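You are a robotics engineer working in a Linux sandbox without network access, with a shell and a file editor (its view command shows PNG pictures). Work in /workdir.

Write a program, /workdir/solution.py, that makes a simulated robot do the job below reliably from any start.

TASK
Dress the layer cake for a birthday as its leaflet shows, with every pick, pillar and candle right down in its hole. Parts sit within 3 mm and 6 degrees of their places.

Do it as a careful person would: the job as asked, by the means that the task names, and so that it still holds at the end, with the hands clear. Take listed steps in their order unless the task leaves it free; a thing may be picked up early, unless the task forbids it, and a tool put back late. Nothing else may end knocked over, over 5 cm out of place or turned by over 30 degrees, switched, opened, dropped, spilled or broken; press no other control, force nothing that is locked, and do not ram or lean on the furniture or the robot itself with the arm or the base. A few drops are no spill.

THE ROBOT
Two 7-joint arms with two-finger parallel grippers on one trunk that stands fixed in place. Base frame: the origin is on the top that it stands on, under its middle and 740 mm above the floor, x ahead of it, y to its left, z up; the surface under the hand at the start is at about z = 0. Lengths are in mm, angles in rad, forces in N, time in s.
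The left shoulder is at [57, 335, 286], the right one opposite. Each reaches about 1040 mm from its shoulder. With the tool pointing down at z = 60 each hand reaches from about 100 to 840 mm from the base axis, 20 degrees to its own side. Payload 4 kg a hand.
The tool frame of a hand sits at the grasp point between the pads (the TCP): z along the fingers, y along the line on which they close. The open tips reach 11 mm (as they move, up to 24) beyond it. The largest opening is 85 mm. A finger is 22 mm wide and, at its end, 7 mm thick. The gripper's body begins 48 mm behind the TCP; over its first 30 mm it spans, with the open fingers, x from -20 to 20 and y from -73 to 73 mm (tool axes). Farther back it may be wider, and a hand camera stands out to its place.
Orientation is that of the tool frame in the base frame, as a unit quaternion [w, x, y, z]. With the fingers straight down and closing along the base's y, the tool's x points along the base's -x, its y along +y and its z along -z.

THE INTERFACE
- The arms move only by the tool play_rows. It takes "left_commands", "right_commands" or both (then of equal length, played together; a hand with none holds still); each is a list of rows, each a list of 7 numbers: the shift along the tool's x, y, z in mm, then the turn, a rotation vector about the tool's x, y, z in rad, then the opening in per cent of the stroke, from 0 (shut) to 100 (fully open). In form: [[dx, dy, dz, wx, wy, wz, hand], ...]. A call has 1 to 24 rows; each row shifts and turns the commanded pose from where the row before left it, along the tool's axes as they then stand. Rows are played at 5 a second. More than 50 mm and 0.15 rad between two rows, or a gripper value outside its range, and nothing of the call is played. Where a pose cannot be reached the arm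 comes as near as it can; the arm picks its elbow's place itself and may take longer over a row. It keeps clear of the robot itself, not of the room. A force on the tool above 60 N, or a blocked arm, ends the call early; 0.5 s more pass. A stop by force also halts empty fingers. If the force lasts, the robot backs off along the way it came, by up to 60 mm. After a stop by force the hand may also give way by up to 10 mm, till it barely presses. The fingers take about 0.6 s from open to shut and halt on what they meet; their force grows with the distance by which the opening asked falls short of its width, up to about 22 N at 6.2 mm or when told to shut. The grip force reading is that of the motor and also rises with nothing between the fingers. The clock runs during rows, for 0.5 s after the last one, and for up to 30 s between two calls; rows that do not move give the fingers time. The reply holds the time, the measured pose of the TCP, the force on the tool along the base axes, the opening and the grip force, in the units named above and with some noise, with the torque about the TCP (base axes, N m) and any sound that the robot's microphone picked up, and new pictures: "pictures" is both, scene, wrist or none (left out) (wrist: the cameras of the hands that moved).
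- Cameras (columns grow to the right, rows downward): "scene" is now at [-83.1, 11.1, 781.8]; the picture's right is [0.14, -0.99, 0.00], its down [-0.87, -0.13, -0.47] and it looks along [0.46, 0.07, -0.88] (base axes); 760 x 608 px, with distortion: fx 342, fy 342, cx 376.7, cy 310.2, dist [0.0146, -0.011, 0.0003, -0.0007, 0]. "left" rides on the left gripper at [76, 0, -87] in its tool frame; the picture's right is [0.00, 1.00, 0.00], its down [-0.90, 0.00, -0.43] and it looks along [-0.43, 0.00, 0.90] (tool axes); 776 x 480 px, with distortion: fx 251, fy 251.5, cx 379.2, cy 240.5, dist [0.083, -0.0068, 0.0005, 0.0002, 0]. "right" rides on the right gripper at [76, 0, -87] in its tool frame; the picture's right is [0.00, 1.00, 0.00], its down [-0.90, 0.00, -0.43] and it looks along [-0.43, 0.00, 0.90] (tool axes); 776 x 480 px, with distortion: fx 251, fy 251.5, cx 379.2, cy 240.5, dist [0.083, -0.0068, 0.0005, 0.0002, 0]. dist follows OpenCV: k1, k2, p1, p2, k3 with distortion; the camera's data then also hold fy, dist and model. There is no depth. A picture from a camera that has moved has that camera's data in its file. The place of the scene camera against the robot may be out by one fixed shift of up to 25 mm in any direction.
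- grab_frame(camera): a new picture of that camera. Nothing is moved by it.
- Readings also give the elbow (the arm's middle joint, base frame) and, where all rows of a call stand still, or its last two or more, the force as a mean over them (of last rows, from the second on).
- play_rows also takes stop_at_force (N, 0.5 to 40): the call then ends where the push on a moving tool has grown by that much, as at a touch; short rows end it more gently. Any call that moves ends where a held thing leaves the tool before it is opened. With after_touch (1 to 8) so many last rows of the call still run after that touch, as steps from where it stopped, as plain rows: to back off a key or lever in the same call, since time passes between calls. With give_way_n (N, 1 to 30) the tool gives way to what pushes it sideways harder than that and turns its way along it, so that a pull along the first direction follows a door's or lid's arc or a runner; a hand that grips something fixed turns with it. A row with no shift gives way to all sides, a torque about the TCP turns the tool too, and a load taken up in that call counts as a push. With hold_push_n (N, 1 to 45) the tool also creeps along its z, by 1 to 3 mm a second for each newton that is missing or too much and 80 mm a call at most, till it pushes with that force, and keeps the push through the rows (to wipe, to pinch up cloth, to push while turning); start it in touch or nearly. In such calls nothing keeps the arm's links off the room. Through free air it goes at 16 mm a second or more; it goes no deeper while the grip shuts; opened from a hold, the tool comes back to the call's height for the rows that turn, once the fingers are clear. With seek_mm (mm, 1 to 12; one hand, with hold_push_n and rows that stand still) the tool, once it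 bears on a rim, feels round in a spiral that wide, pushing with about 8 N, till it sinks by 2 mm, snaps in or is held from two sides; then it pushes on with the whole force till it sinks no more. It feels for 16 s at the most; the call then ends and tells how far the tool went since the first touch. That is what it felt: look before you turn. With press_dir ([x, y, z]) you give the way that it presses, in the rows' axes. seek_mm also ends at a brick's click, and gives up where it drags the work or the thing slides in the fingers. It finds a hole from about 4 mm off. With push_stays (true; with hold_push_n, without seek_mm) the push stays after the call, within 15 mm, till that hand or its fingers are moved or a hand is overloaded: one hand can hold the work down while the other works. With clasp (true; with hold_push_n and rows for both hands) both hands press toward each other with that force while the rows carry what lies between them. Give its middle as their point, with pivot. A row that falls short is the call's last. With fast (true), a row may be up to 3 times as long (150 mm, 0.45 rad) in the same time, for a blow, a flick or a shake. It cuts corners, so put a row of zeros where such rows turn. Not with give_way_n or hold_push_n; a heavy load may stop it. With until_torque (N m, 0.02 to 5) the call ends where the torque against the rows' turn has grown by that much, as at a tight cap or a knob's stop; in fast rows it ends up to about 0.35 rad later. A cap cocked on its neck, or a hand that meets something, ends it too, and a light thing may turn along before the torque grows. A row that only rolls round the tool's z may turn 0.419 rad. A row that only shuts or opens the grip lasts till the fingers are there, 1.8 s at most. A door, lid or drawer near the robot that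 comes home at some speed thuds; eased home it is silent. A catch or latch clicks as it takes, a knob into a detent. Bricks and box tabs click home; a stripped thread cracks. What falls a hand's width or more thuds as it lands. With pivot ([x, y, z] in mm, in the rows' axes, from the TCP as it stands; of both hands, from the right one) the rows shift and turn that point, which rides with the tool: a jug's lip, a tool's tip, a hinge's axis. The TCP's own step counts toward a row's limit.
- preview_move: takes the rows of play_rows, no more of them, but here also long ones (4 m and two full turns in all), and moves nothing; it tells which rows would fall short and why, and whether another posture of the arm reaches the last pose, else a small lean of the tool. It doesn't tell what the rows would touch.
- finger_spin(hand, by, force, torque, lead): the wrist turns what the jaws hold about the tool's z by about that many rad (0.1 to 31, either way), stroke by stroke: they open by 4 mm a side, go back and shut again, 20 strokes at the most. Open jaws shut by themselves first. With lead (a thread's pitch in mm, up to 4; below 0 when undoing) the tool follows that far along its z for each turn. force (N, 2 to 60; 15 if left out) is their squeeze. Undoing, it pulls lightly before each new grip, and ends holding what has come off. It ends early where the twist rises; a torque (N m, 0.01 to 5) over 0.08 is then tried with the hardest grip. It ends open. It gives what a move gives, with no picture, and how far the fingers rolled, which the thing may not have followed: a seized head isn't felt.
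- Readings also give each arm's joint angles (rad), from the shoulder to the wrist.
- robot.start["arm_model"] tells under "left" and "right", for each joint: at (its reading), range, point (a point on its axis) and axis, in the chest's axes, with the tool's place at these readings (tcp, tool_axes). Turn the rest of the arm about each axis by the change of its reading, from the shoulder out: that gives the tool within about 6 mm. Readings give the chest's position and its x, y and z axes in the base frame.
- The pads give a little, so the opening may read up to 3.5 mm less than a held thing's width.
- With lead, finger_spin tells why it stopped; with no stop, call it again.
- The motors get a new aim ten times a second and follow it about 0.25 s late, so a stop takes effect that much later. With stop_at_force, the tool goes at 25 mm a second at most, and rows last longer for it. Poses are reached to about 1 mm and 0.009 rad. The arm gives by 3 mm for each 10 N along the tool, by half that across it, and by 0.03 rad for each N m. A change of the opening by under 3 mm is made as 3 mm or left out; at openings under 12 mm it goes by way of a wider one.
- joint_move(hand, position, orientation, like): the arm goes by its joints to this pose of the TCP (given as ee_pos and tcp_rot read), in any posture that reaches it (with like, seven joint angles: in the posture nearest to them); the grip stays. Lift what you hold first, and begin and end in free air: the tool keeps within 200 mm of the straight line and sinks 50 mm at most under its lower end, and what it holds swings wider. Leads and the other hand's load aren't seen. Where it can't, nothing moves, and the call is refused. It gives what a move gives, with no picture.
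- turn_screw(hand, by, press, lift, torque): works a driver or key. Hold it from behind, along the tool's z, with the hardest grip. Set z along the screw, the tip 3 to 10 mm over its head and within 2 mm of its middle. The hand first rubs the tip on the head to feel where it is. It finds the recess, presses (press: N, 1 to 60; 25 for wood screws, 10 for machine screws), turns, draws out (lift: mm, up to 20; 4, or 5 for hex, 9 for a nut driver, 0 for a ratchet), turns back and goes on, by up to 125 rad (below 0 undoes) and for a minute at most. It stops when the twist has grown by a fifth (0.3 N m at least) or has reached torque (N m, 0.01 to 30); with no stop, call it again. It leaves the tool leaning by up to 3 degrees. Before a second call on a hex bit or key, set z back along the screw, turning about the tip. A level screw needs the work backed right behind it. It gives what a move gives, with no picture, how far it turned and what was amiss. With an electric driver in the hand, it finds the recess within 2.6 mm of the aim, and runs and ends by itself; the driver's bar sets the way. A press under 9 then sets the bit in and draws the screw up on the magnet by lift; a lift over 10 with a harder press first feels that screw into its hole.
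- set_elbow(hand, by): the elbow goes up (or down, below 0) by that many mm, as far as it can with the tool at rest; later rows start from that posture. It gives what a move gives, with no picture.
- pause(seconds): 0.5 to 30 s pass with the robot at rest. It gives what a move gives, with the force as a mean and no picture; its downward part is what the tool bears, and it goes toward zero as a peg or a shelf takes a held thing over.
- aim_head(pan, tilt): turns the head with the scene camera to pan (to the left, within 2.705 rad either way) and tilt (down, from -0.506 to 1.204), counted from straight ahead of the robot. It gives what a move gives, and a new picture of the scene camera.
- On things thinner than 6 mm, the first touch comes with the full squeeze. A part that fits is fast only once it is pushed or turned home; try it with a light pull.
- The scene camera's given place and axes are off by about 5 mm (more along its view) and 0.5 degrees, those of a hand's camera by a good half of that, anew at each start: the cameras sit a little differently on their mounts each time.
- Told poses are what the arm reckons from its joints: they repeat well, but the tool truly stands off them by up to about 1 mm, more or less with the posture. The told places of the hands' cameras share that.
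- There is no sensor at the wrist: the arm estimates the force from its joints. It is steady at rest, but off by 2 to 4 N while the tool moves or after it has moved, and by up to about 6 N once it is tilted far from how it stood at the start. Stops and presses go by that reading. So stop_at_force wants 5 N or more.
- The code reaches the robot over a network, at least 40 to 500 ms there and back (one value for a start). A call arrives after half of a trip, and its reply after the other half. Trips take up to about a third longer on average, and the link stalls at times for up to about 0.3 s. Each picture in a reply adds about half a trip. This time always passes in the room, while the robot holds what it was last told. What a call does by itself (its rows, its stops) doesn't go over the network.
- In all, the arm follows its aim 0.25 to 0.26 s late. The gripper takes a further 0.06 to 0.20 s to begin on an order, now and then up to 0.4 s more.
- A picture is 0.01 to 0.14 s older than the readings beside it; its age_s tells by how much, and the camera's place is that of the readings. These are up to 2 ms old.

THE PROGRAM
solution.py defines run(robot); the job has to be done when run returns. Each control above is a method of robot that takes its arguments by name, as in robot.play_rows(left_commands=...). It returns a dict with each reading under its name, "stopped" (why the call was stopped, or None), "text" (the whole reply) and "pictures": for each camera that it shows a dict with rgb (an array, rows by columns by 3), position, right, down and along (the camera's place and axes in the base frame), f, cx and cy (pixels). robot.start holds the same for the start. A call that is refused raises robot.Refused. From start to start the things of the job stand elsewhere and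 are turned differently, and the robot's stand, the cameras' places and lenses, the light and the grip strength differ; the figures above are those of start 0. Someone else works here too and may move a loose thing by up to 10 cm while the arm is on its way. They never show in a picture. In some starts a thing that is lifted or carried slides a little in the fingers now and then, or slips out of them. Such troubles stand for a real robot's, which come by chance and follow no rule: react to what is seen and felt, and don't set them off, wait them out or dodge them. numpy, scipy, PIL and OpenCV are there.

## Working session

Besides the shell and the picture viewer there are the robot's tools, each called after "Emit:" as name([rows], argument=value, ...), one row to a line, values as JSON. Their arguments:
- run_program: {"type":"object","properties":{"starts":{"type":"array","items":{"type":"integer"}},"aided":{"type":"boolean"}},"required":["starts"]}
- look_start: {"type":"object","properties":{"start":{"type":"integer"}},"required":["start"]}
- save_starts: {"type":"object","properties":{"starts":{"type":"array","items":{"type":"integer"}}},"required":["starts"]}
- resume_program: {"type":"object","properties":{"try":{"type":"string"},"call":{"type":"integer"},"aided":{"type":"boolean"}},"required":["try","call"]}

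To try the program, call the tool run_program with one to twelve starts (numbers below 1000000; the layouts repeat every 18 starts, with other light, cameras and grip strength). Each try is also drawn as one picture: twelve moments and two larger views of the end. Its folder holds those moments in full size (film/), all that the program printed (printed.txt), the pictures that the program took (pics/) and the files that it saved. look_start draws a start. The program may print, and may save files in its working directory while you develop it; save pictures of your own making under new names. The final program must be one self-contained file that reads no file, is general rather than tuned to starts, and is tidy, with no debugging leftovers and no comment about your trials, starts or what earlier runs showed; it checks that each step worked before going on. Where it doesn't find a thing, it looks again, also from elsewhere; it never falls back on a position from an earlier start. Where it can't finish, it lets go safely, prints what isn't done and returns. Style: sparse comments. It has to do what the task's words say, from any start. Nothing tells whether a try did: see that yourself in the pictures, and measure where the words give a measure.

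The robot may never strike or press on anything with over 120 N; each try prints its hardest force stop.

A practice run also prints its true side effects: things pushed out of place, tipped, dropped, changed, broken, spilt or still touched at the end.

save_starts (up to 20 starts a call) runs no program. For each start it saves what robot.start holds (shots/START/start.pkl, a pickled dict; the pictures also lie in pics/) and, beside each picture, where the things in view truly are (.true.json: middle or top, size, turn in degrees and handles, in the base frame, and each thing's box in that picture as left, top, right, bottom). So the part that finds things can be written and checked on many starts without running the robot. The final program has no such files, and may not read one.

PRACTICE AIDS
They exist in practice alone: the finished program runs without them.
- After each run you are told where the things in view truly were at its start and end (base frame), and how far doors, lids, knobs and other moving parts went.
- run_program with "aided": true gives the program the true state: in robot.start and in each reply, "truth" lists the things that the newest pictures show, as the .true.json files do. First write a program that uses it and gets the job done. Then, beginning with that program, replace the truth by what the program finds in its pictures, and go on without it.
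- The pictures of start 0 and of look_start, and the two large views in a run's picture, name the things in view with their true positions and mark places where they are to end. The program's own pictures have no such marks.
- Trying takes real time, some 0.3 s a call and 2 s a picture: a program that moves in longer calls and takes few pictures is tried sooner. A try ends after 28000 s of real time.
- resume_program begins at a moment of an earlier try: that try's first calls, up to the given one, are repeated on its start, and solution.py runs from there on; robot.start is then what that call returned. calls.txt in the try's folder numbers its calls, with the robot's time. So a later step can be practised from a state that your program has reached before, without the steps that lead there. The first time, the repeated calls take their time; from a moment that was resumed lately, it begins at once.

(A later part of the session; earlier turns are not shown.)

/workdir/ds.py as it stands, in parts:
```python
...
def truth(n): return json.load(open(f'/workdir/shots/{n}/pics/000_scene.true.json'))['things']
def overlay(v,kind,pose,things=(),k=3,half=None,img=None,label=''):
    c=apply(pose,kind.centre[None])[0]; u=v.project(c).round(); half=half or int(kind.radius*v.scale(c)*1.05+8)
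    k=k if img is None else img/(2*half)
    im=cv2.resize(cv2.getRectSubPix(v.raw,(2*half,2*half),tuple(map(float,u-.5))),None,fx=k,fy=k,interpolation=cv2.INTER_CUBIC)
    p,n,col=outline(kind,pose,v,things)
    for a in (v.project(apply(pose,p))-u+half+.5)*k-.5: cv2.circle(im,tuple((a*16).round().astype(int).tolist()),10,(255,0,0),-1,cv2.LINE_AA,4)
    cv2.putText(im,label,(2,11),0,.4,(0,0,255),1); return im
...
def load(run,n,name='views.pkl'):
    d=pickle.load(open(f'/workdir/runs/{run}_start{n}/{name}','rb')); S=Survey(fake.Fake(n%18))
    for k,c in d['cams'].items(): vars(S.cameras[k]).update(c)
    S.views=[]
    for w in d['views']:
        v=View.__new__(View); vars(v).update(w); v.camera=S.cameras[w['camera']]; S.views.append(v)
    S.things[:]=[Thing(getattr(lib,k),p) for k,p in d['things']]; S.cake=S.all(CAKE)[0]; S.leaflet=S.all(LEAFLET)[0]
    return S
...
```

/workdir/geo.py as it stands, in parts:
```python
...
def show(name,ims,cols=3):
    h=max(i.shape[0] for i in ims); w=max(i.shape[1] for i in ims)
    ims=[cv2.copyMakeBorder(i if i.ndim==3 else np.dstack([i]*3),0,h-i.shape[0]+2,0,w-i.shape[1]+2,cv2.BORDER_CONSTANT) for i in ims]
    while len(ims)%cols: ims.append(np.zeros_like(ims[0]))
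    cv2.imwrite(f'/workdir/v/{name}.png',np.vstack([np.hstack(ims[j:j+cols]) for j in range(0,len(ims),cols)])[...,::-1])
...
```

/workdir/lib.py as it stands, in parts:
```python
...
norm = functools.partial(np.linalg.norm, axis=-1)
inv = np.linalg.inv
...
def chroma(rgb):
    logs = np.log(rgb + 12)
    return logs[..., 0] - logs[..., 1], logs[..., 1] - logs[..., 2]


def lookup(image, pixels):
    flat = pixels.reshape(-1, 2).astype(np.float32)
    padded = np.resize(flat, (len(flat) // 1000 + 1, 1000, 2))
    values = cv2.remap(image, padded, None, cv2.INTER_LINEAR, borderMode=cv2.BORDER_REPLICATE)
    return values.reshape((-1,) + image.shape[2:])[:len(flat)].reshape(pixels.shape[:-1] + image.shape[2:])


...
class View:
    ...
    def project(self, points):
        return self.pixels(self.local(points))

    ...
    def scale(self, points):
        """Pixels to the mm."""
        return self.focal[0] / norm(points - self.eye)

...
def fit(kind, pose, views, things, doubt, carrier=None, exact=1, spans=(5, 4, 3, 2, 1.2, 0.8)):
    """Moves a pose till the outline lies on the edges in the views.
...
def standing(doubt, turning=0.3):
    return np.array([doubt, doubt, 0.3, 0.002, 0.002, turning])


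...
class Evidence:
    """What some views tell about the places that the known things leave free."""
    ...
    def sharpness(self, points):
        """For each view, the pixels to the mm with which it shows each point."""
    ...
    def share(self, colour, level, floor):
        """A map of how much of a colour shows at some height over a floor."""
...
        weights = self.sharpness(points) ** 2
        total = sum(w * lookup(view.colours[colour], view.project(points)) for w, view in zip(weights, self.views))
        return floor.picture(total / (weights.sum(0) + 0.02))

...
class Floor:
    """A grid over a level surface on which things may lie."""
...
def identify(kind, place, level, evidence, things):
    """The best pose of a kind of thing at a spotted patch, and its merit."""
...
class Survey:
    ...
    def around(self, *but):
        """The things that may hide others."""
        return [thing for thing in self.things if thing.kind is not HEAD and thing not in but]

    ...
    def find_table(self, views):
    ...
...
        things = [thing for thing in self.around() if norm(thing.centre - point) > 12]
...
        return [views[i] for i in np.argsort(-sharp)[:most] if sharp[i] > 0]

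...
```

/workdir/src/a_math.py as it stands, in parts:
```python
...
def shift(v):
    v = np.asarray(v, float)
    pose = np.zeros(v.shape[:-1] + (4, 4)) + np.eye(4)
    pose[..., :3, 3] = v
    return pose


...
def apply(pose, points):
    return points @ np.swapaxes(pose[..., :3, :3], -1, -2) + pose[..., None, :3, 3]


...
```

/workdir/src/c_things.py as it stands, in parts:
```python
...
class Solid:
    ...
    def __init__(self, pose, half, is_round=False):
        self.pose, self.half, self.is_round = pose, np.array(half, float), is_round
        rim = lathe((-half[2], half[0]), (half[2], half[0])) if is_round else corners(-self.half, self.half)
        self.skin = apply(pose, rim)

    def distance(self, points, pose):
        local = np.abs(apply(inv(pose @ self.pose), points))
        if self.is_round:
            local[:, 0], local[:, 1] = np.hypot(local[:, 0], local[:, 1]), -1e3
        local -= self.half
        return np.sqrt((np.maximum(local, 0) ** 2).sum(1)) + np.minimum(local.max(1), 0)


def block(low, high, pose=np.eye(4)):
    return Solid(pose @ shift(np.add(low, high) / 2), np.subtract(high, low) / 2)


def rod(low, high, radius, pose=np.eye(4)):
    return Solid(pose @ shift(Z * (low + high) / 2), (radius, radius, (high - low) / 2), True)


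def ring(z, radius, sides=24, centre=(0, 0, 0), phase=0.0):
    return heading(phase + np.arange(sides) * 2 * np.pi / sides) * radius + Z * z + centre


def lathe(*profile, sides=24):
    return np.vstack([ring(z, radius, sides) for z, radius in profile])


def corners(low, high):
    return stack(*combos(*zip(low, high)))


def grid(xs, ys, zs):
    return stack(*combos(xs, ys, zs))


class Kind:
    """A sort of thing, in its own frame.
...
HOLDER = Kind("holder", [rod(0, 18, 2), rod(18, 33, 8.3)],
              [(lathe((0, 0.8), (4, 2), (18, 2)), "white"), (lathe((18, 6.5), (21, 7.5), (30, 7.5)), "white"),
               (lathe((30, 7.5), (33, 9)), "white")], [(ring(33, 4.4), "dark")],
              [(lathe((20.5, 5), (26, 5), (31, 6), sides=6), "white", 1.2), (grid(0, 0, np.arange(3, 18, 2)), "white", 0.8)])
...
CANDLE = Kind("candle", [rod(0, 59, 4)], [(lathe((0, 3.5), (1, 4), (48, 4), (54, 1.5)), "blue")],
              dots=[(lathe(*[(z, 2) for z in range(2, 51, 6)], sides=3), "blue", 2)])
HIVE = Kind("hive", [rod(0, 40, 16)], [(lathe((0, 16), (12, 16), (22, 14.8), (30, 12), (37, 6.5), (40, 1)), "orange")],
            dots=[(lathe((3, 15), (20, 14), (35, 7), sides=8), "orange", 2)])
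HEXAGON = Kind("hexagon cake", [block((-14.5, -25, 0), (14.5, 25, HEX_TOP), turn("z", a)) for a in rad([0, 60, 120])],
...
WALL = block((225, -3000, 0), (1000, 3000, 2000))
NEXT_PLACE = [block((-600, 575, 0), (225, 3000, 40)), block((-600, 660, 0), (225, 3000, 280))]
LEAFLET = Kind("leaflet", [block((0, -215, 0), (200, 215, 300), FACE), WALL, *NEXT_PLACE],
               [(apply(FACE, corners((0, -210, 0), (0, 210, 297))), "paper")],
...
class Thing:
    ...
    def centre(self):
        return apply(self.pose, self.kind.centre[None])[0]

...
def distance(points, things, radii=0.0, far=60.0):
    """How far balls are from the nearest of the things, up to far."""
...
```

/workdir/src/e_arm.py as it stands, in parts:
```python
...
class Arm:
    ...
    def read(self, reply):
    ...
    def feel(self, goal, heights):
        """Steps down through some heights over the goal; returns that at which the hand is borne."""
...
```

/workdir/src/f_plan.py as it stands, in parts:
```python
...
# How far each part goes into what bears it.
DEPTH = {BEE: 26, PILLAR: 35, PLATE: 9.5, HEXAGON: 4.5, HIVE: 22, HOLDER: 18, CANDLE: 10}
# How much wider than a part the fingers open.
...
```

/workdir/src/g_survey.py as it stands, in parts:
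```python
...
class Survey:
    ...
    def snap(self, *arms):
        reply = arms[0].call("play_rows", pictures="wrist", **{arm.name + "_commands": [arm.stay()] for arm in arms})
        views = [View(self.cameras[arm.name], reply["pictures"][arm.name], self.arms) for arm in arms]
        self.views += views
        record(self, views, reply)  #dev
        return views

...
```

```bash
        return fit(LEAFLET, pose, views, things, standing(20), exact=0, spans=(16, 12, 8, 6, 4, 3))[0]

    def find_table(self, views):
        fixed = [self.things[0], self.leaflet]
        reach = Floor(0, lambda cells: (distance(cells + 12 * Z, fixed) > -6) & (norm(cells) < 780))
        grey = Evidence(views, self.around()).share("table", 0, reach) > 0.6
        patches, _ = ndimage.label(ndimage.binary_opening(grey, iterations=4))
        sizes = np.bincount(patches.ravel())
        hull = cv2.convexHull(np.argwhere((patches > 0) & (sizes[patches] > 4000))[:, ::-1].astype(np.int32))
        top = cv2.fillConvexPoly(np.zeros(grey.shape, np.uint8), hull, 1) > 0
        return Floor(0, lambda cells: top & reach.inside)

    def calibrate_hand(self, arm):
        views = []
        for far, slant, roll in ((220, 5, 0), (160, 30, 45), (170, 30, 90), (160, 17, 135), (170, 30, 180)):
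            top = apply(self.cake.pose, np.vstack([CAKE_TOP * Z, BEE_HOLES]))
            views.append(self.look(top, far, slant, arms=[arm], apart=views, roll=rad(90 + roll * arm.side)))
            if len(views) == 1:
                steps = np.arange(-30, 31, 2.0)
                poses = self.cake.pose @ upright(*combos(steps, steps, 0, rad([0, 60])))
                self.cake.pose = poses[Evidence(views, []).vote(CAKE.dots, poses).argmax()]
        doubt = np.r_[loose(4, 0.007), 20, 20, 0.3, 0.002, 0.002, 0.2]
        cake = calibrate(self.cameras[arm.name], views, self.cake.pose, [], doubt)
        self.cake.pose = upright(cake[0, 3], cake[1, 3], 0, yaw_of(cake))
        self.cameras[arm.name].doubt = 1.0

    def get_bearings(self, scene):
        """Finds the cake, the leaflet and the table, and calibrates all cameras on the cake's holes."""
        def shift_camera(by):
            scene.camera.mount = shift(by @ scene.told[:3, :3]) @ scene.camera.mount

        del self.things[2:]
        first = self.find_cake(scene)
        shift_camera(-first[2, 3] * Z)
        first[2, 3] = 0
        self.cake = self.add(CAKE, first)
        self.leaflet = self.add(LEAFLET, self.find_leaflet([scene]) @ shift(-15 * X))
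        for arm in self.arms:
            self.calibrate_hand(arm)
        shift_camera(self.cake.pose[:3, 3] - first[:3, 3])
        calibrate(scene.camera, [scene], self.cake.pose, [], np.r_[loose(25, 0.006), loose(0.01, 1e-4)])
        scene.camera.doubt = 4.0
        self.leaflet.pose = self.find_leaflet(self.views)
        self.table = self.find_table(self.views)

    def best_views(self, point, views, most=3):
        things = [thing for thing in self.around() if norm(thing.centre - point) > 12]
        near = point + np.vstack([np.eye(3), -np.eye(3)]) * 6
        sharp = np.array([view.shows(near, things).mean() * view.scale(point) for view in views])
        return [views[i] for i in np.argsort(-sharp)[:most] if sharp[i] > 0]

    def missing(self):
        return [kind for kind, count in COUNTS.items() if len(self.all(kind)) < count]

    def seated(self, kind):
        """The merits and poses of the parts that may stand in their rack."""
        rack_kind, seats = RACK_SEATS[kind]
        for seat in [seat for stand in self.all(rack_kind) for seat in apply(stand.pose, seats)]:
            things = [thing for thing in self.around() if norm(thing.pose[:3, 3] - seat) > 10]
            views = self.best_views(seat + kind.centre, self.views)
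            if views and len(things) == len(self.around()):
                pose, match, count = fit(kind, shift(seat), views, things, standing(3, 0.01))
                vote = np.mean([agreement(kind, pose, view, things)[0] for view in views])
                yield (match + vote) / 2 * count / (count + 15), pose

    def resting(self, kind, support):
        """The merits and poses of the things that may rest on a support, or else on the table."""
        floor, things = self.table, self.around(support)
        if support:
            level = support.pose[2, 3] + SURFACES[support.kind]
            floor = Floor(level, lambda cells: distance(cells - Z, [support]) < 0)
            things = [thing for thing in things if thing.centre[2] > level]
        evidence = Evidence(self.views, things)
        colour, radius, spot, _, rests = SPOTTING[kind]
        level = spot if rests[0][0] == 0 else min(radius, 9)
        places = evidence.spots(colour, radius, floor.level + level, floor)
        for place in places[:2 * (COUNTS[kind] - len(self.all(kind))) + 4]:
            yield identify(kind, place, floor.level, evidence, self.around())

    def find(self, anywhere):
        """Adds the unknown things that the views show; anywhere looks on top of the others, too."""
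        for kind in self.missing():
            found = [*self.resting(kind, None), *(self.seated(kind) if kind in RACK_SEATS else ())]
            if anywhere and kind in STEMS:
                found += [pair for thing in self.things if thing.kind in SURFACES for pair in self.resting(kind, thing)]
            for merit, pose in sorted(found, key=lambda pair: -pair[0]):
                if merit > 0.2: note("  cand", kind.name, round(merit, 2), apply(pose, kind.centre[None])[0].round(), pose[2, 2].round(2))  #dev
                if merit > 0.3 and kind in self.missing():
                    thing = Thing(kind, pose)
                    doubts = sum(kind is other and norm(thing.centre - place) < 15 for other, place in self.refuted)
                    if merit > 0.3 + 0.2 * doubts and distance(thing.centre, self.around()) > 2:
                        thing.views = self.best_views(thing.centre, self.views)
                        self.things.append(thing)

    def explore(self, tried):
        """Looks at the most promising place that no view shows well."""
        points = self.table.points[::7] + 8 * Z
        points = points[distance(points, self.around()) > 5]
        known = np.array([thing.centre for thing in self.around(self.leaflet)])
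        weight = 1 / (1 + (norm(points[:, None] - known).min(1) / 200) ** 4) / (1 + (norm(points) / 600) ** 6)
        weight *= 1e-4 + np.exp(-(Evidence(self.views, self.around()).sharpness(points).max(0) / 0.42) ** 2)
        if self.hint is not None:
            weight /= 1 + (norm(points[:, :2] - self.hint[:2]) / 130) ** 3
        for place in tried:
            weight *= 0.01 + ramp(norm(points - place), 20, 80)
        points = points[self.arms[0].random.choice(len(points), 300, p=weight / weight.sum())]
        tried.append(points[(norm(points[:, None] - points) < 120).sum(1).argmax()])
        self.look(np.vstack([tried[-1], points[:60]]), 250, 10)

    def search(self, kinds, looks, anywhere):
        """Looks round till all things of some kinds are known; tells whether they are."""
        tried = []
        while True:
            self.find(anywhere)
            if not set(kinds) & set(self.missing()) or len(tried) >= looks:
                return not set(kinds) & set(self.missing())
            with contextlib.suppress(NoWay):
                self.explore(tried)
                self.review(self.views[-1])
            if len(tried) % 4 == 1:
                self.overview()

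    def lose(self, thing):
        """Forgets a thing, and the pictures that may show it where it no longer is."""
        note("  lost", thing.kind.name, thing.centre)  #dev
        self.things.remove(thing)
        self.refuted.append((thing.kind, thing.centre))
        self.hint, self.views = thing.centre, self.views[-1:]

    def review(self, view):
        """Forgets the loose things that a view shows to be gone."""
        for thing in self.things[:]:
            if thing.kind in COUNTS and not thing.placed and view.scale(thing.centre) > 0.7:
                vote, shown = agreement(thing.kind, thing.pose, view, self.around(thing))
                if shown > 0.7 and vote < -0.5:
                    self.lose(thing)

    def refit(self, thing, views, doubt=4.0):
        """Fits a thing to fresh views; tells whether they bear it out."""
        kind, things = thing.kind, self.around(thing)
        pose, match, count = fit(kind, thing.pose, views, things, usual_doubt(kind, thing.pose, doubt))
        vote, shown = max((agreement(kind, pose, view, things) for view in views), key=lambda pair: pair[1])
        note("  refit", kind.name, "match %.2f n %d vote %.2f shown %.2f" % (match, count, vote, shown), change(thing.pose, pose, kind))  #dev
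        if count < 20:
            return vote > -0.3
        if match + vote < 0.4:
            return False
        unmoved = norm(apply(pose, kind.centre[None])[0] - thing.centre) < 5
        thing.views = views + thing.views[:2] if unmoved and not thing.placed else views
        thing.move_to(fit(kind, pose, thing.views, things, usual_doubt(kind, pose, doubt), spans=(2, 1.2, 0.8))[0])
        return True

    def fit_grip(self, arm, views, doubt):
        """Finds how a part sits in the hand, also after it has slid there."""
        kind, things = arm.held.kind, self.around(arm.held)
        pads = shift((finger_reach(arm.width) - 6) * Z)
        across, along, tilt = combos((0, -5, 5), (0, 6), (0, -0.25, 0.25))
        fits = []
        for slide in pads @ shift(stack(across, 0, along)) @ turn("y", tilt) @ inv(pads):
            fits.append(fit(kind, slide @ arm.grip, views, things, doubt, arm, len(views)))
            if fits[0][1] > 0.7:
                break
        grip, match, count = max(fits, key=lambda found: found[1] + 0.05 * (found is fits[0]))
        note("  grip", kind.name, "match %.2f (%.2f) n %d" % (match, fits[0][1], count), change(arm.grip, grip, kind))  #dev
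        if match > 0.3:
            arm.grip, arm.held.pose = grip, arm.pose @ grip


E
cat > src/h_job.py <<'E'
# ---------------------------------------------------------------- the job

def seats(kind, mouths, yaw=0.0):
    return upright(*(mouths - DEPTH[kind] * Z).T, np.arctan2(mouths[:, 1], mouths[:, 0]) + yaw)


# The leaflet's steps: the kind of part, what bears it, and its poses on that.
STEPS = [(BEE, CAKE, seats(BEE, BEE_HOLES, np.pi / 2)),
         (PILLAR, CAKE, seats(PILLAR, PILLAR_HOLES)),
         (PLATE, CAKE, seats(PLATE, grid(0, 0, CAKE_TOP + 51), np.pi / 3)),
         (HEXAGON, PLATE, seats(HEXAGON, CELLS + 4.5 * Z)),
         (HIVE, PLATE, seats(HIVE, grid(0, 0, 73))),
         (HOLDER, HEXAGON, seats(HOLDER, grid(0, 0, HEX_TOP))),
         (CANDLE, HOLDER, seats(CANDLE, grid(0, 0, 33)))]
SOFT_SQUEEZE = 1.5


class Job(Survey):
    def choose_grip(self, thing, seat):
        """The best arm, grip and width for a part, and whether to place it, hand it over or only move it."""
        poses, widths, costs, tops = all_grips(thing)
        gaps = np.zeros(len(poses))
        for width in set(widths):
            gaps[widths == width] = lane(poses[widths == width], width, self.arms[0].obstacles(thing))
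        behind = -apply(inv(poses), thing.centre[None])[:, 0, 0]
        costs = costs + 6 / gaps.clip(0.1) + 0.6 * ramp(behind, 0, 10) + 0.3 * self.arms[0].random.random(len(poses))
        free = np.flatnonzero(gaps > 1)
        options = [(total, arm, i) for arm in self.arms
                   for total, i in zip(costs[free] + 0.5 * arm.awkwardness(poses[free]), free) if total < 25]
        fallback = None
        for total, arm, i in sorted(options, key=lambda option: option[0])[:400]:
            way = np.array([arm.above(poses[i], widths[i] + PLAY, 70), poses[i]])
            grip = inv(poses[i]) @ thing.pose
            if tops[i]:
                use = "place" if next(placings(arm, grip, thing, seat), None) is not None else "move"
            else:
                use = "hand over" if len(receiving_grips(thing.kind, place_balls(inv(grip), hand_balls(widths[i])))) else "move"
            if (use != "move" or not fallback) and arm.posture_for(way) is not None:
                note("  plan", arm.name, use, "w", widths[i], "cost %.1f gap %.1f" % (total, gaps[i]), poses[i][:3, 2], grip[:3, 3], grip[:3, 2])  #dev
                fallback = arm, way, widths[i], use
                if use != "move":
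                    break
        if not fallback:
            raise NoWay(f"the {thing.kind.name} can't be gripped where it is")
        return fallback

    def confirm(self, thing, view):
        if not self.refit(thing, [view]):
            self.lose(thing)
            raise Trouble(f"the {thing.kind.name} is not where it was")
        for other in self.around(thing):
            if other.kind in COUNTS and not other.placed and distance(thing.centre, [other]) < 50:
                self.refit(other, [view], 2.0)

    def pick(self, thing, seat):
        """Takes a part up; returns the arm and what its grip is good for."""
        if sum(view.scale(thing.centre) for view in thing.views[:2]) < 1.5:
            near = np.vstack([thing.centre, apply(thing.pose, thing.kind.balls[::5, :3])])
            self.confirm(thing, self.look(near, 180, apart=thing.views[:1], but=[thing]))
        arm, (hover, goal), width, use = self.choose_grip(thing, seat)
        planned = inv(goal) @ thing.pose
        arm.opening = width + PLAY
        arm.travel(np.array([hover, goal]))
        for level in (75, 35):
            arm.move(shift(level * Z) @ goal, 20, stop_at_force=10)
            self.confirm(thing, self.snap(arm)[0])
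            goal = follow(goal, planned, thing)
            if lane(goal, width, arm.obstacles(thing)) < 0.3 or norm(untwist(inv(arm.pose) @ goal)[3:]) > 0.25:
                raise NoWay(f"the {thing.kind.name} lies otherwise than it seemed")
        arm.move(shift(25 * Z) @ goal, 10)
        arm.move(goal, 2.5, stop_at_force=6)
        arm.set_opening(width - SOFT_SQUEEZE if thing.kind is HEXAGON else 0)
        note("  closed", arm.width, untwist(inv(goal) @ arm.pose)[:3], arm.force, truth(thing))  #dev
        if not -5 < arm.width - width < 4 or arm.width < 2:
            arm.set_opening(width + PLAY)
            raise Trouble(f"the fingers missed the {thing.kind.name}")
        arm.hold(thing)
        arm.move(shift(45 * Z) @ goal, 8)
        arm.rise()
        self.check_hold(arm)
        return arm, use

    def check_hold(self, arm):
        thing = arm.held
        gone = arm.width < 2
        if thing.kind is HEXAGON:
            gone = agreement(HEXAGON, thing.pose, self.snap(arm)[0], [])[0] < -0.2
        if gone:
            arm.held = None
            self.lose(thing)
            self.views = []
            raise Trouble(f"the {thing.kind.name} has left the fingers")

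    def hand_over(self, giver):
        thing, taker = giver.held, giver.other
        width = TOP_GRIP[thing.kind][1]

        def grips():
            return receiving_grips(thing.kind, place_balls(inv(giver.grip), hand_balls(round(giver.width))))

        def ways(give, take):
            return np.array([give, give @ shift(-70 * Z)]), np.array([take @ shift(-60 * Z), take])

        taker.opening = width + 2 * PLAY
        for give, take in meetings(giver, taker, grips(), self.cake):
            out, into = ways(give, take)
            if taker.posture_for(into) is not None and giver.try_travel(out):
                break
        else:
            raise NoWay("the hands find no place to meet")
        taker.travel(into, True)
        for standoff in (30, 0):
            self.check_hold(giver)
            self.fit_grip(giver, self.snap(taker, giver), np.array([3, 1, 3, 0.15, 0.15, 0.15]))
            options = thing.pose @ grips()
            if not len(options):
                raise Trouble(f"the {thing.kind.name} has slid out of the other hand's reach")
            take = options[norm(untwist(inv(take) @ options)[:, 3:]).argmin()]
            taker.move(take @ shift(-standoff * Z), 6, stop_at_force=8)
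        taker.set_opening(0)
        note("  taken", taker.width, taker.force, giver.force, truth(thing))  #dev
        if taker.width < width - 6:
            taker.set_opening(width + 2 * PLAY)
            raise Trouble(f"the {taker.name} hand missed the {thing.kind.name}")
        giver.held = None
        giver.set_opening(giver.width + 14)
        taker.hold(thing)
        giver.move(giver.pose @ shift(-70 * Z), 15)
        self.check_hold(taker)
        return taker

    def sight(self, arm, base, seat):
        """Measures the held part and what is to bear it with both hands' cameras."""
        own, side = self.snap(arm, arm.other)
        self.check_hold(arm)
        self.refit(base, [own], 1.0)
        things = self.around(base)
        seen = fit(base.kind, base.pose, [side], things, loose(1.5, 0.001), spans=(3, 2, 1.2, 0.8))[0]
        side.told = shift(base.pose[:3, 3] - seen[:3, 3]) @ side.told
        note("  side off", base.pose[:3, 3] - seen[:3, 3])  #dev
        self.fit_grip(arm, [own, side], np.array([2, 0.5, 2, 0.03, 0.08, 0.06]))
        return nearest(arm.held, base.pose @ seat) @ inv(arm.grip)

    def insert(self, arm, base, seat):
        thing = arm.held
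        kind, depth = thing.kind, DEPTH[thing.kind]
        if not any(arm.try_travel(way) for way in placings(arm, arm.grip, thing, base.pose @ seat)):
            raise NoWay(f"the {kind.name} can't be brought to its place")
        self.check_hold(arm)
        own = self.snap(arm)[0]
        if not self.refit(base, [own]):
            raise Trouble(f"the {base.kind.name} is not where it was")
        goal = nearest(thing, base.pose @ seat) @ inv(arm.grip)
        arm.move(shift((depth + 20) * Z) @ goal, 15)
        mouth = (base.pose @ seat)[:3, 3] + depth * Z
        self.aim_camera(mouth + np.array([12, 5, 20, 28, 36])[:, None] * Z, 160, 56, apart=[own], but=[thing])
        for miss in np.vstack([np.zeros((2, 3)), ring(0, 1.2, 4), ring(0, 2, 4, phase=np.pi / 4)]):
            for _ in range(3):
                last, goal = goal, self.sight(arm, base, seat)
                step = untwist(inv(last) @ goal)
                if norm(step[:3]) < 2 and norm(step[3:]) < 0.04:
                    break
                arm.move(shift((depth + 20) * Z) @ goal, 10)
            aim = shift(miss) @ goal
            arm.move(shift((depth + 12) * Z) @ aim, 8)
            arm.move(shift((depth + 4) * Z) @ aim, 4)
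            note("  tip", truth(thing))  #dev
            if self.press_home(arm, aim, depth):
                break
            arm.move(shift((depth + 20) * Z) @ aim, 8)
        else:
            raise Trouble(f"the {kind.name} does not go into its place")
        self.release(arm)

    def press_home(self, arm, goal, depth):
        level = arm.feel(goal, np.arange(depth + 3.2, max(depth - 4, 3), -0.8))
        if level is None and depth > 7:
            if arm.play(line(arm.aim, shift(3 * Z) @ goal, 1.5), stop_at_force=6):
                note("   stopped", arm.pose[2, 3] - goal[2, 3], arm.force)  #dev
                return arm.pose[2, 3] - goal[2, 3] < 3
        if level is None:
            level = arm.feel(goal, np.arange(2.4, -3, -0.8))
        return level is None or level < 2

    def release(self, arm):
        thing, arm.held = arm.held, None
        arm.set_opening(max(arm.width, TOP_GRIP[thing.kind][1]) + PLAY)
        arm.move(shift(45 * Z) @ arm.aim, 9)

    def check_seat(self, thing, arm, base, seat):
        views = self.snap(arm, arm.other)
        self.refit(base, views, 1.0)
        goal = thing.pose = nearest(thing, base.pose @ seat)
        thing.views = []
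        if not self.refit(thing, views, 2.0):
            self.lose(thing)
            raise Trouble(f"the {thing.kind.name} is not in its place")
        error = untwist(inv(goal) @ thing.pose)
        note("  seated", error[:3], np.degrees(error[3:]), truth(thing))  #dev
        thing.placed = True
        base.riders.append(thing)
        arm.rise()

    def put_down(self, arm):
        """Lays the held part on a free place of the table."""
        thing = arm.held
        spots = self.table.points[::23]
        spots = spots[(distance(spots + 10 * Z, arm.obstacles(), far=200.0) > thing.kind.radius + 25)]
        costs = (norm(spots - self.cake.pose[:3, 3]) / 150 + np.abs(norm(spots) - 380) / 80
                 - distance(spots + 10 * Z, arm.obstacles(), far=100.0) / 25)
        lying = shift(-thing.centre) @ thing.pose
        if arm.pose[2, 2] > -0.45:
            lying = turn("y", np.pi) @ arm.grip
        parts = shift(spots[np.argsort(costs)[:30]])[:, None] @ turn("z", rad(np.arange(0, 360, 30))) @ lying
        poses = parts.reshape(-1, 4, 4) @ inv(arm.grip)
        poses = shift((0.5 - height(arm.hand(poses[0]))) * Z) @ poses
        poses = poses[room(arm.hand(poses), arm.obstacles()) > 15]
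        for goal in poses[np.argsort(arm.awkwardness(poses))[:30]]:
            if arm.try_travel(np.array([arm.above(goal), goal])):
                arm.move(shift(10 * Z) @ goal, 20)
                arm.play(line(arm.aim, goal, 1.5), stop_at_force=5)
                self.release(arm)
                thing.views = []
                return arm.rise()
        raise NoWay(f"there is no free place for the {thing.kind.name}")

    def recover(self):
        """Brings both hands into free air, empty."""
        for arm in self.arms:
            if arm.other.held and ball_gap(arm.hand(arm.pose), arm.other.hand(arm.other.pose)) < 40:
                arm.move(arm.pose @ shift(-70 * Z), 15)
            arm.rise()
        for arm in self.arms:
            if arm.held:
                self.check_hold(arm)
                self.put_down(arm)

    def mount(self, kind, base, seat):
        if kind in self.missing():
            self.search([kind], 16, True)
        loose_parts = [thing for thing in self.all(kind) if not thing.placed]
        if not loose_parts:
            raise Trouble(f"no {kind.name} is to be seen")
        thing = max(loose_parts, key=lambda part: distance(part.centre, self.around(part)) - 100 * part.failures)
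        note("==", kind.name, truth(thing))  #dev
        thing.failures += 1
        arm, use = self.pick(thing, base.pose @ seat)
        if use == "move":
            self.put_down(arm)
            raise Trouble(f"the {kind.name} had to be moved first")
        if use == "hand over":
            arm = self.hand_over(arm)
        self.insert(arm, base, seat)
        self.check_seat(thing, arm, base, seat)

    def insist(self, action, tries):
        for _ in range(tries):
            try:
                return action()
            except Trouble as trouble:
                last = trouble
                note("!! ", trouble)  #dev
            for _ in range(3):
                with contextlib.suppress(Trouble):
                    self.recover()
                    break
        raise last


def follow(goal, planned, thing):
    """The grip that keeps its place on a part whose pose has been measured anew."""
    part = thing.pose if thing.kind.symmetry else frame(thing.pose[:3, 3], thing.pose[:3, 2], (goal @ planned)[:3, 0])
    moved = part @ inv(planned)
    return shift(Z * max(goal[2, 3] - moved[2, 3], 0) * (goal[2, 3] < 32)) @ moved


def nearest(thing, seat):
    """The seat, turned by the part's symmetry to where the part stands now."""
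    angle = yaw_of(inv(seat) @ thing.pose)
    return seat @ turn("z", angle - (wrap(angle, 2 * np.pi / thing.kind.symmetry) if thing.kind.symmetry else 0))


def run(robot):
    job = Job(robot)
    watch(job)  #dev
    done = 0
    try:
        job.insist(lambda: job.get_bearings(job.overview()), 3)
        job.insist(lambda: job.search(COUNTS, 8, False), 3)
        surveyed(job)  #dev
        for kind, bearer, poses in STEPS:
            for base in job.all(bearer):
                for seat in poses:
                    job.insist(lambda: job.mount(kind, base, seat), 8)
            done += 1
    except Trouble as trouble:
        print(f"Not done: {', '.join(step[0].name for step in STEPS[done:])} ({trouble}).")
E
python - <<'E'
def sub(f,a,b):
    s=open(f).read(); assert a in s,(f,a); open(f,'w').write(s.replace(a,b,1))
sub('/workdir/src/a_math.py','import functools\n','import contextlib\nimport functools\n')
sub('/workdir/src/c_things.py','        self.placed = False\n','        self.placed, self.failures = False, 0\n')
sub('/workdir/src/d_view.py','''        points = floor.points + level * Z
''','''        points = floor.points * [1, 1, 0] + level * Z
''')
sub('/workdir/src/d_view.py','return floor.points[peaks[np.argsort(-share[peaks])]] + level * Z','return floor.points[peaks[np.argsort(-share[peaks])]]')
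sub('/workdir/src/d_view.py','''    sharp = evidence.sharpness(place + ring(0, SPOTTING[kind][1], 8)).mean(1)''','''    sharp = evidence.sharpness(place + ring(min(SPOTTING[kind][1:3]), SPOTTING[kind][1], 8)).mean(1)''')
E
cat > xlog.py <<'E'
import pickle,time,traceback,os
np.set_printoptions(precision=1,suppress=True,linewidth=200)
DEV=dict(job=None,truth=[],t=0,log=None,n=0,calls=0,quiet=False)
def note(*a):
    s=' '.join(str(x) for x in a)
    if DEV['log']: DEV['log'].write('%4d %3d %3d %s\n'%(DEV['t'],DEV['calls'],DEV['n'],s)); DEV['log'].flush()
    elif not DEV['quiet']: print(s)
def kname(kind): return next(k for k,v in globals().items() if v is kind)
def record(S,views,reply):
    if not DEV['log']: return
    for w in views:
        d={k:v for k,v in vars(w).items() if k not in('rgb','colours','camera','raw')}
        d.update(camera=w.camera.name,jpg=cv2.imencode('.jpg',w.raw[...,::-1],[cv2.IMWRITE_JPEG_QUALITY,97,cv2.IMWRITE_JPEG_SAMPLING_FACTOR,cv2.IMWRITE_JPEG_SAMPLING_FACTOR_444])[1])
        st=dict(view=d,cams={k:dict(vars(c)) for k,c in S.cameras.items()},things=[(kname(t.kind),t.pose.copy(),t.placed) for t in S.things],
                arms=[dict(pose=a.pose,q=a.q,width=a.width,grip=a.grip,held=S.things.index(a.held) if a.held in S.things else None) for a in S.arms],truth=reply.get('truth'),t=DEV['t'])
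        with open('views.pkl','ab') as f: pickle.dump(st,f)
        DEV['n']+=1
def change(a,b,kind):
    return 'd %s %s'%(apply(b,kind.centre[None])[0]-apply(a,kind.centre[None])[0],np.degrees(a[:3,:3]@untwist(inv(a)@b)[3:]))
def truth(th):
    c=th.centre; s='at %s yaw %.0f tilt %.0f'%(c,np.degrees(yaw_of(th.pose)),np.degrees(np.arccos(th.pose[2,2].clip(-1,1))))
    tr=[t for t in DEV['truth'] or [] if t['name'].split()[-1]==th.kind.name.split()[-1] and t['name']!='layer cake']
    if tr:
        t=min(tr,key=lambda t:norm(c-t['centre']))
        if norm(c-t['centre'])<40: s+=' TRUE %s yaw %s tilt %s'%(np.array(t['centre'])-c,t['yaw'],t['tilt'])
    return s
class Spy:
    def __init__(s,r): s.r=r; s.Refused=r.Refused; s.start=r.start
    def __getattr__(s,k):
        def f(**a):
            try: o=getattr(s.r,k)(**a)
            except s.Refused as e: note('REFUSED',k,e); raise
            DEV['calls']+=1; DEV['t']=o.get('time',DEV['t'])
            if o.get('truth'): DEV['truth']=o['truth']
            if o.get('stopped'): note('STOP',k,o['stopped'])
            return o
        return f
def watch(job):
    DEV.update(job=job,log=open('log.txt','w'))
    job.robot=Spy(job.robot)
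    for a in job.arms: a.robot=job.robot
    record(job,job.views,job.robot.start)
def surveyed(job):
    note('SURVEYED missing',[k.name for k in job.missing()],'cpu',round(time.process_time()))
    for c in job.cameras.values(): note(c.name,untwist(c.mount)*[1,1,1,1e3,1e3,1e3])
    if os.path.exists('/workdir/ONLY_SURVEY'): raise Trouble('survey only')
E
cat > build.py <<'E'
import glob,sys,re
src=''.join(open(f).read() for f in sorted(glob.glob('/workdir/src/[a-y]_*.py')))
dev=src+'\n\n'+open('/workdir/xlog.py').read()
open('/workdir/lib.py','w').write(dev)
mode=sys.argv[1] if len(sys.argv)>1 else ''
if mode=='dev': open('/workdir/solution.py','w').write(dev+''.join(open(f).read() for f in sys.argv[2:]))
if mode=='final': open('/workdir/solution.py','w').write(''.join(l for l in src.splitlines(True) if not l.rstrip().endswith('#dev')).rstrip('\n')+'\n')
E
python build.py; cat > t/f1.py <<'E'
import ds; from ds import *
import time
for n in (1,12):
    d=pickle.load(open(f'/workdir/runs/010_start{n}/views.pkl','rb'))
    S=load('010',n); S.table=S.find_table(S.views); t=time.time(); S.find(False); print(time.time()-t,[k.name for k in S.missing()],report(S,n))
E
cd t; python f1.py
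```

```text
  cand plate 0.77 [520. 364.  36.] 1.0
  cand rack 0.65 [314. 323.  21.] 1.0
  cand rack 0.58 [ 356. -197.   13.] 1.0
  cand hexagon cake 0.73 [ 342. -331.   18.] 1.0
  cand hexagon cake 0.68 [ 105. -215.   18.] 1.0
  cand hexagon cake 0.64 [ 237. -148.   17.] 1.0
  cand hive 0.32 [ 440. -105.   17.] 0.02
  cand bee 0.72 [166. 179.   8.] -0.01
  cand bee 0.69 [ 98. -53.   7.] 0.0
  cand bee 0.59 [ 95. 245.  13.] -0.01
  cand bee 0.56 [323. 556.   8.] -0.04
  cand bee 0.52 [216. 277.  10.] 0.32
  cand bee 0.36 [146. 251.  23.] -0.7
  cand pillar 0.64 [373. 276.  50.] 1.0
  cand pillar 0.55 [366. 330.  50.] 1.0
  cand pillar 0.47 [  12. -594.   11.] -0.06
  cand pillar 0.46 [  24. -595.   11.] 0.01
  cand pillar 0.44 [-100.   -4.   11.] -0.04
  cand pillar 0.44 [-99.   8.  10.] 0.07
  cand pillar 0.4 [ -22. -562.   11.] -0.01
  cand pillar 0.39 [358. 383.  50.] 1.0
  cand holder 0.68 [501. -64.   8.] -0.07
  cand holder 0.63 [ 207. -287.   13.] -0.09
  cand holder 0.55 [ 409. -271.    8.] -0.0
  cand holder 0.43 [  16. -567.   12.] -0.25
  cand holder 0.38 [-72.  40.   8.] 0.05
  cand holder 0.37 [ -43. -558.   12.] -0.32
  cand holder 0.35 [ -62. -555.    8.] 0.27
  cand holder 0.34 [-89. -51.   8.] 0.16
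  cand holder 0.27 [-78. -28.   8.] 0.06
  cand candle 0.67 [ 378. -146.   35.] 1.0
  cand candle 0.67 [ 379. -196.   35.] 1.0
  cand candle 0.55 [ 381. -245.   35.] 1.0
12.320001363754272 [] ['cake pillar [359.0, 384.0, 50.0] off 54 tilt 0/0', 'candle holder [206.0, -287.0, 8.0] off 5 tilt 95/90', 'sugar bee [148.0, 249.0, 19.0] off 5 tilt 135/135']
  cand plate 0.67 [645. 168.  36.] 1.0
  cand rack 0.61 [439. 289.  21.] 1.0
  cand rack 0.49 [ 188. -145.   13.] 1.0
  cand hexagon cake 0.67 [ 83. 144.  17.] 1.0
  cand hexagon cake 0.53 [ 94. -55.  17.] 1.0
  cand hexagon cake 0.3 [-110.   56.   18.] 1.0
  cand bee 0.72 [482.  38.   8.] -0.02
  cand bee 0.59 [363. 223.  10.] 0.22
  cand bee 0.57 [313. 372.   7.] 0.12
  cand bee 0.51 [290. 398.   5.] 0.19
  cand bee 0.5 [380. 370.   7.] -0.06
  cand pillar 0.67 [475. 252.  50.] 1.0
  cand pillar 0.65 [383. 195.  11.] -0.04
  cand pillar 0.54 [515. 291.  50.] 1.0
  cand pillar 0.47 [ 80. 479.  11.] -0.02
  cand pillar 0.46 [121. 568.  11.] 0.02
  cand pillar 0.46 [100. 480.  11.] -0.02
  cand holder 0.63 [411. -19.   8.] -0.01
  cand holder 0.55 [ 203. -200.    8.] 0.2
  cand holder 0.51 [-114.  -78.   12.] -0.12
  cand holder 0.47 [ 96. 483.  13.] -0.29
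  cand holder 0.43 [ 65. 457.   8.] 0.23
  cand holder 0.4 [142. 532.  12.] -0.28
  cand holder 0.4 [520.  36.   7.] 0.13
  cand candle 0.61 [ 144. -183.   35.] 1.0
  cand candle 0.56 [ 193. -169.   35.] 1.0
  cand candle 0.55 [ 243. -156.   35.] 1.0
9.307782411575317 ['hive', 'bee'] ['candle holder [-113.0, -78.0, 8.0] off 4 tilt 97/90', 'candle holder [204.0, -199.0, 8.0] off 2 tilt 79/90', 'birthday candle [146.0, -180.0, 36.0] off 4 tilt 0/0']
```

```bash
cd /workdir && cat > t/f2.py <<'E'
import ds; from ds import *
ims=[]
for n,P in ((1,[12,-594,8]),(1,[-100,-4,8]),(1,[-72,40,8]),(12,[80,479,8]),(12,[142,532,8]),(12,[520,36,8])):
    S=load('010',n); P=np.array(P,float)
    E=Evidence(S.views,S.around()); sh=E.sharpness(P+ring(0,8,8)).mean(1)
    for i in np.argsort(-sh)[:2]:
        v=S.views[i]; u=v.project(P); h=int(70*v.scale(P))
        im=v.raw.copy(); im[E.free[i]==0,0]//=2
        a=cv2.resize(cv2.getRectSubPix(im,(2*h,2*h),tuple(map(float,u))),(190,190),interpolation=cv2.INTER_CUBIC); cv2.putText(a,'%s %.2f'%(v.camera.name,sh[i]),(2,12),0,.45,(255,0,0),1); ims.append(a)
show('a',ims,6)
# hive profile
S=load('010',1); P=np.array([440,-105,0.])
vs=S.best_views(P+[0,0,20],S.views,8)
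def hk(p): 
    r,H,z1,e=p; zs=np.linspace(0,1,7)
    return Kind('h',HIVE.solids,[(lathe((0,r),*[(z1+(H-z1)*np.sin(a),max(r*np.cos(a)**e,.5)) for a in np.linspace(0,np.pi/2,6)]),'orange')])
best=[]
for H in (38,41,44,47,50):
  for z1 in (5,12,20,26):
    for r in (15.5,16.5):
        f=fit(hk((r,H,z1,1)),shift(P),vs,S.around(),standing(5,.01)); best.append((f[1],H,z1,r,f[0][:3,3]))
for b in sorted(best,key=lambda b:-b[0])[:6]: print(b)
b=max(best,key=lambda b:b[0]); show('b',[overlay(v,hk((b[3],b[1],b[2],1)),shift(b[4]),img=200,half=int(40*v.scale(P))) for v in vs],4)
E
cd t; python f2.py; cd ../v; python -c "
import cv2,numpy as np
a,b=cv2.imread('a.png'),cv2.imread('b.png'); b=cv2.copyMakeBorder(b,0,0,0,a.shape[1]-b.shape[1],0); cv2.imwrite('a.png',np.vstack([a,b]))"
```

```text
(np.float64(0.6245026173224155), 38, 5, 16.5, array([ 440.18, -107.9 ,   -0.07]))
(np.float64(0.6069391531027774), 38, 12, 16.5, array([ 440.19, -105.96,   -0.99]))
(np.float64(0.6053610111824449), 38, 12, 15.5, array([ 440.09, -106.79,   -0.13]))
(np.float64(0.5639613368396834), 38, 20, 15.5, array([ 439.91, -104.79,   -0.92]))
(np.float64(0.512071035938963), 38, 5, 15.5, array([ 440.02, -106.7 ,    0.23]))
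(np.float64(0.5060771632087199), 41, 12, 15.5, array([ 440.08, -106.83,    0.05]))
```

View /workdir/v/a.png

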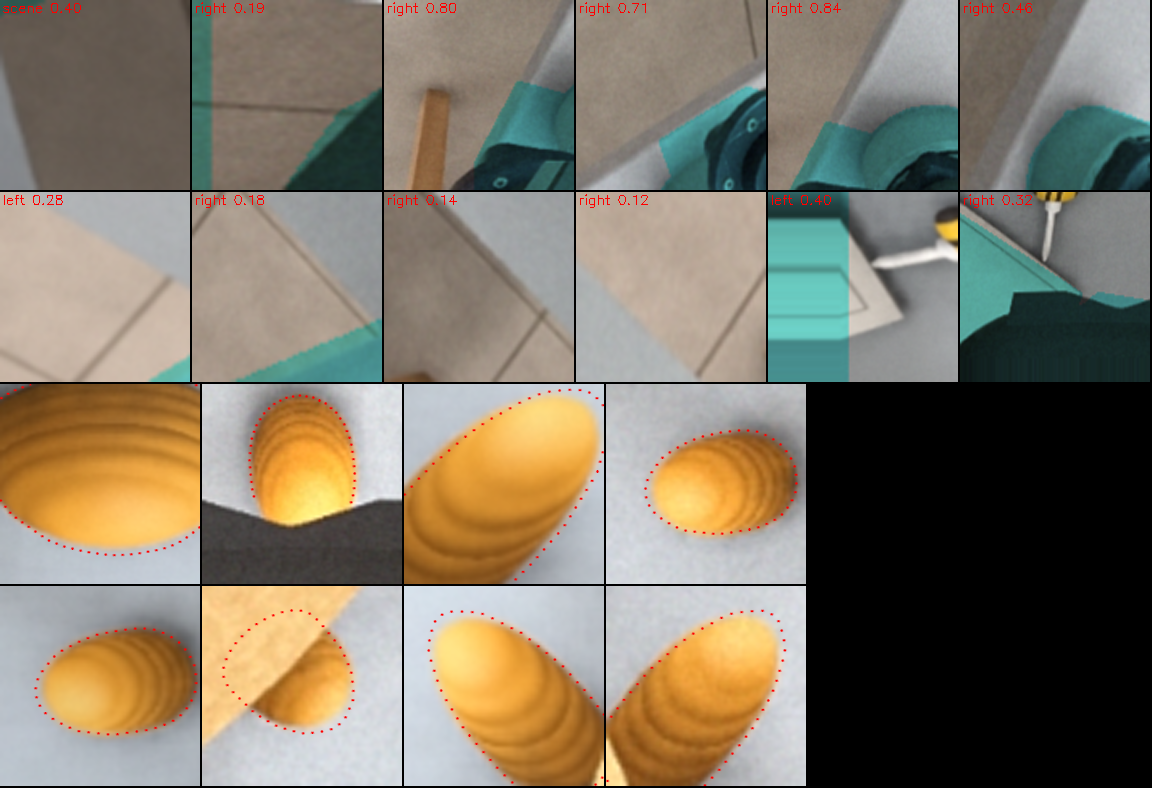

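```bash
cd /workdir && cat > t/f2.py <<'E'
import ds; from ds import *
ims=[]
for n in (1,12):
    S=load('010',n)
    fixed=[S.things[0],S.leaflet]
    reach = Floor(0, lambda cells: (distance(cells + 12 * Z, fixed) > -6) & (norm(cells) < 780))
    g=Evidence(S.views,S.around()).share('table',0,reach); T=S.find_table(S.views)
    ims.append((np.dstack([g,g,T.inside*1.]).transpose(1,0,2)[::-1,::-1]*255).astype(np.uint8))
    for t in truth(n):
        if 'pillar' in t['name'] or 'holder' in t['name']:
            P=np.array(t['centre'],float)
            print(t['name'],[np.round(lookup(sum(chroma(v.rgb)),v.project(P)[None])[0],2) for v in S.best_views(P,S.views,5)])
show('a',ims,2)
S=load('010',1); P=np.array([440,-105,0.])
vs=[v for i,v in enumerate(S.best_views(P+[0,0,20],S.views,8)) if i not in(1,5)]
def hk(p): 
    r,H,z1,e=p
    return Kind('h',HIVE.solids,[(lathe((0,r),*[(z1+(H-z1)*np.sin(a),max(r*np.cos(a)**e,.5)) for a in np.linspace(0,np.pi/2,6)]),'orange')])
best=[]
for H in (33,34.5,36,37.5):
  for z1 in (0,8,14,20):
    for r in (15.5,16,16.5):
        f=fit(hk((r,H,z1,1)),shift(P),vs,S.around(),standing(5,.01),exact=9); best.append((round(f[1],3),H,z1,r,f[0][:3,3]))
for b in sorted(best,key=lambda b:-b[0])[:6]: print(b)
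E
cd t; python f2.py
```

```text
cake pillar [np.float32(0.14), np.float32(0.2), np.float32(0.09), np.float32(0.2), np.float32(0.17)]
cake pillar [np.float32(0.05), np.float32(0.05), np.float32(0.24), np.float32(0.2), np.float32(0.2)]
cake pillar [np.float32(0.12), np.float32(0.18), np.float32(0.13), np.float32(0.13), np.float32(0.17)]
candle holder [np.float32(0.06), np.float32(0.11), np.float32(0.08), np.float32(0.05), np.float32(0.29)]
candle holder [np.float32(0.04), np.float32(0.04), np.float32(0.04), np.float32(0.04), np.float32(0.03)]
candle holder [np.float32(0.03), np.float32(0.06), np.float32(0.08), np.float32(0.07), np.float32(0.03)]
cake pillar [np.float32(0.12), np.float32(0.18), np.float32(0.23), np.float32(0.13), np.float32(0.22)]
cake pillar [np.float32(0.19), np.float32(0.25), np.float32(0.17), np.float32(0.15), np.float32(0.21)]
cake pillar [np.float32(0.1), np.float32(0.12), np.float32(0.07), np.float32(0.08), np.float32(0.1)]
candle holder [np.float32(0.03), np.float32(0.02)]
candle holder [np.float32(0.08), np.float32(0.06), np.float32(0.05), np.float32(0.07), np.float32(0.04)]
candle holder [np.float32(0.31), np.float32(0.18), np.float32(0.03), np.float32(0.27), np.float32(0.3)]
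(np.float64(0.792), 34.5, 8, 16.5, array([ 440.35, -107.28,    0.95]))
(np.float64(0.771), 33, 14, 16, array([ 440.29, -107.04,    0.77]))
(np.float64(0.766), 34.5, 14, 15.5, array([ 440.27, -106.82,    0.56]))
(np.float64(0.764), 34.5, 8, 16, array([ 440.4 , -107.16,    1.1 ]))
(np.float64(0.755), 34.5, 14, 16, array([ 440.28, -107.03,    0.23]))
(np.float64(0.753), 33, 8, 16.5, array([ 440.36, -107.3 ,    1.49]))
```

View /workdir/v/a.png

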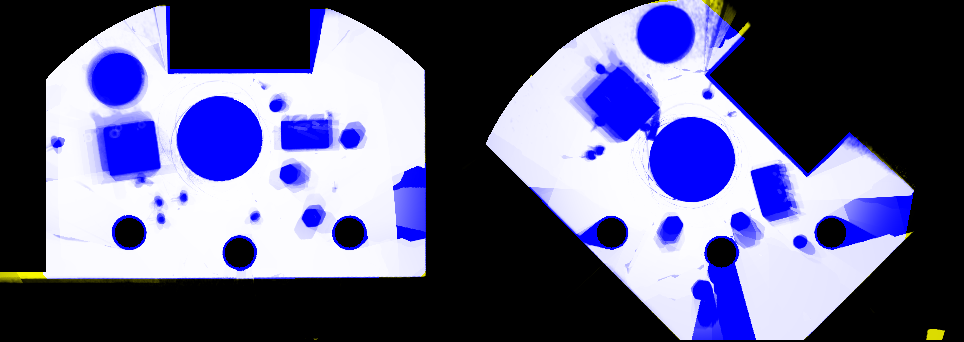

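```bash
cd /workdir && cat > sub.py <<'E'
def sub(f,a,b,count=1):
    f='/workdir/src/'+f; s=open(f).read(); assert a in s,(f,a); open(f,'w').write(s.replace(a,b,count))
E
python - <<'E'
from sub import sub
sub('c_things.py','''HIVE = Kind("hive", [rod(0, 40, 16)], [(lathe((0, 16), (12, 16), (22, 14.8), (30, 12), (37, 6.5), (40, 1)), "orange")],
            dots=[(lathe((3, 15), (20, 14), (35, 7), sides=8), "orange", 2)])''',
'''HIVE = Kind("hive", [rod(0, 35, 16)],
            [(lathe((0, 16), (10, 16.1), (17.5, 15.3), (24.5, 13), (30, 9.5), (33.6, 5), (35, 1)), "orange")],
            dots=[(lathe((3, 14), (17, 13.5), (29, 8), sides=8), "orange", 2)])''')
sub('c_things.py','''        rim = lathe((-half[2], half[0]), (half[2], half[0])) if is_round else corners(-self.half, self.half)
''','''        rim = (lathe((-half[2], half[0]), (half[2], half[0])) if is_round
               else grid(*[np.linspace(-size, size, int(np.clip(size / 25, 2, 9))) for size in half]))
''')
sub('c_things.py','''NEXT_PLACE = [block((-600, 575, 0), (225, 3000, 40)), block((-600, 660, 0), (225, 3000, 280))]
''','''NEXT_WORK_PLACE = block((-600, 680, 0), (225, 3000, 280))
''')
sub('c_things.py','WALL, *NEXT_PLACE]','WALL, NEXT_WORK_PLACE]')
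sub('g_survey.py','''        reach = Floor(0, lambda cells: (distance(cells + 12 * Z, fixed) > -6) & (norm(cells) < 780))
''','''        reach = Floor(0, lambda cells: (distance(cells + 12 * Z, fixed) > -6) & (norm(cells) < 800)
                      & (apply(inv(self.leaflet.pose), cells)[..., 1] < 600))
''')
sub('g_survey.py','''            yield identify(kind, place, floor.level, evidence, self.around())
''','''            merit, pose = identify(kind, place, floor.level, evidence, self.around())
            if merit > 0 and norm(floor.points[:, :2] - apply(pose, kind.centre[None])[0, :2]).min() < 4:
                yield merit, pose
''')
sub('g_survey.py','''        top = cv2.fillConvexPoly(np.zeros(grey.shape, np.uint8), hull, 1) > 0
''','''        top = ndimage.binary_erosion(cv2.fillConvexPoly(np.zeros(grey.shape, np.uint8), hull, 1), iterations=3)
''')
sub('f_plan.py','HIVE: 22, HOLDER: 18, CANDLE: 10','HIVE: 25, HOLDER: 18, CANDLE: 12')
E
cat > x3.py <<'E'
STEPS=STEPS[1:]
def press_home(self,arm,goal,depth):
    level=arm.feel(goal,np.arange(depth+3.2,-5,-0.8)); self.snap(arm,arm.other)
    return level is None or level<depth-3
Job.press_home=press_home
E
python build.py dev x3.py; cd t; python f1.py | grep -v "0\.[5-9].* \["
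```

```text
  cand bee 0.36 [146. 251.  23.] -0.7
  cand pillar 0.39 [358. 383.  50.] 1.0
11.260430812835693 [] ['candle holder [206.0, -287.0, 8.0] off 5 tilt 95/90', 'sugar bee [148.0, 249.0, 19.0] off 5 tilt 135/135']
  cand rack 0.49 [ 188. -145.   13.] 1.0
  cand hexagon cake 0.3 [-110.   56.   18.] 1.0
8.909863471984863 ['bee'] ['candle holder [-113.0, -78.0, 8.0] off 4 tilt 97/90', 'candle holder [204.0, -199.0, 8.0] off 2 tilt 79/90', 'birthday candle [146.0, -180.0, 36.0] off 4 tilt 0/0']
```

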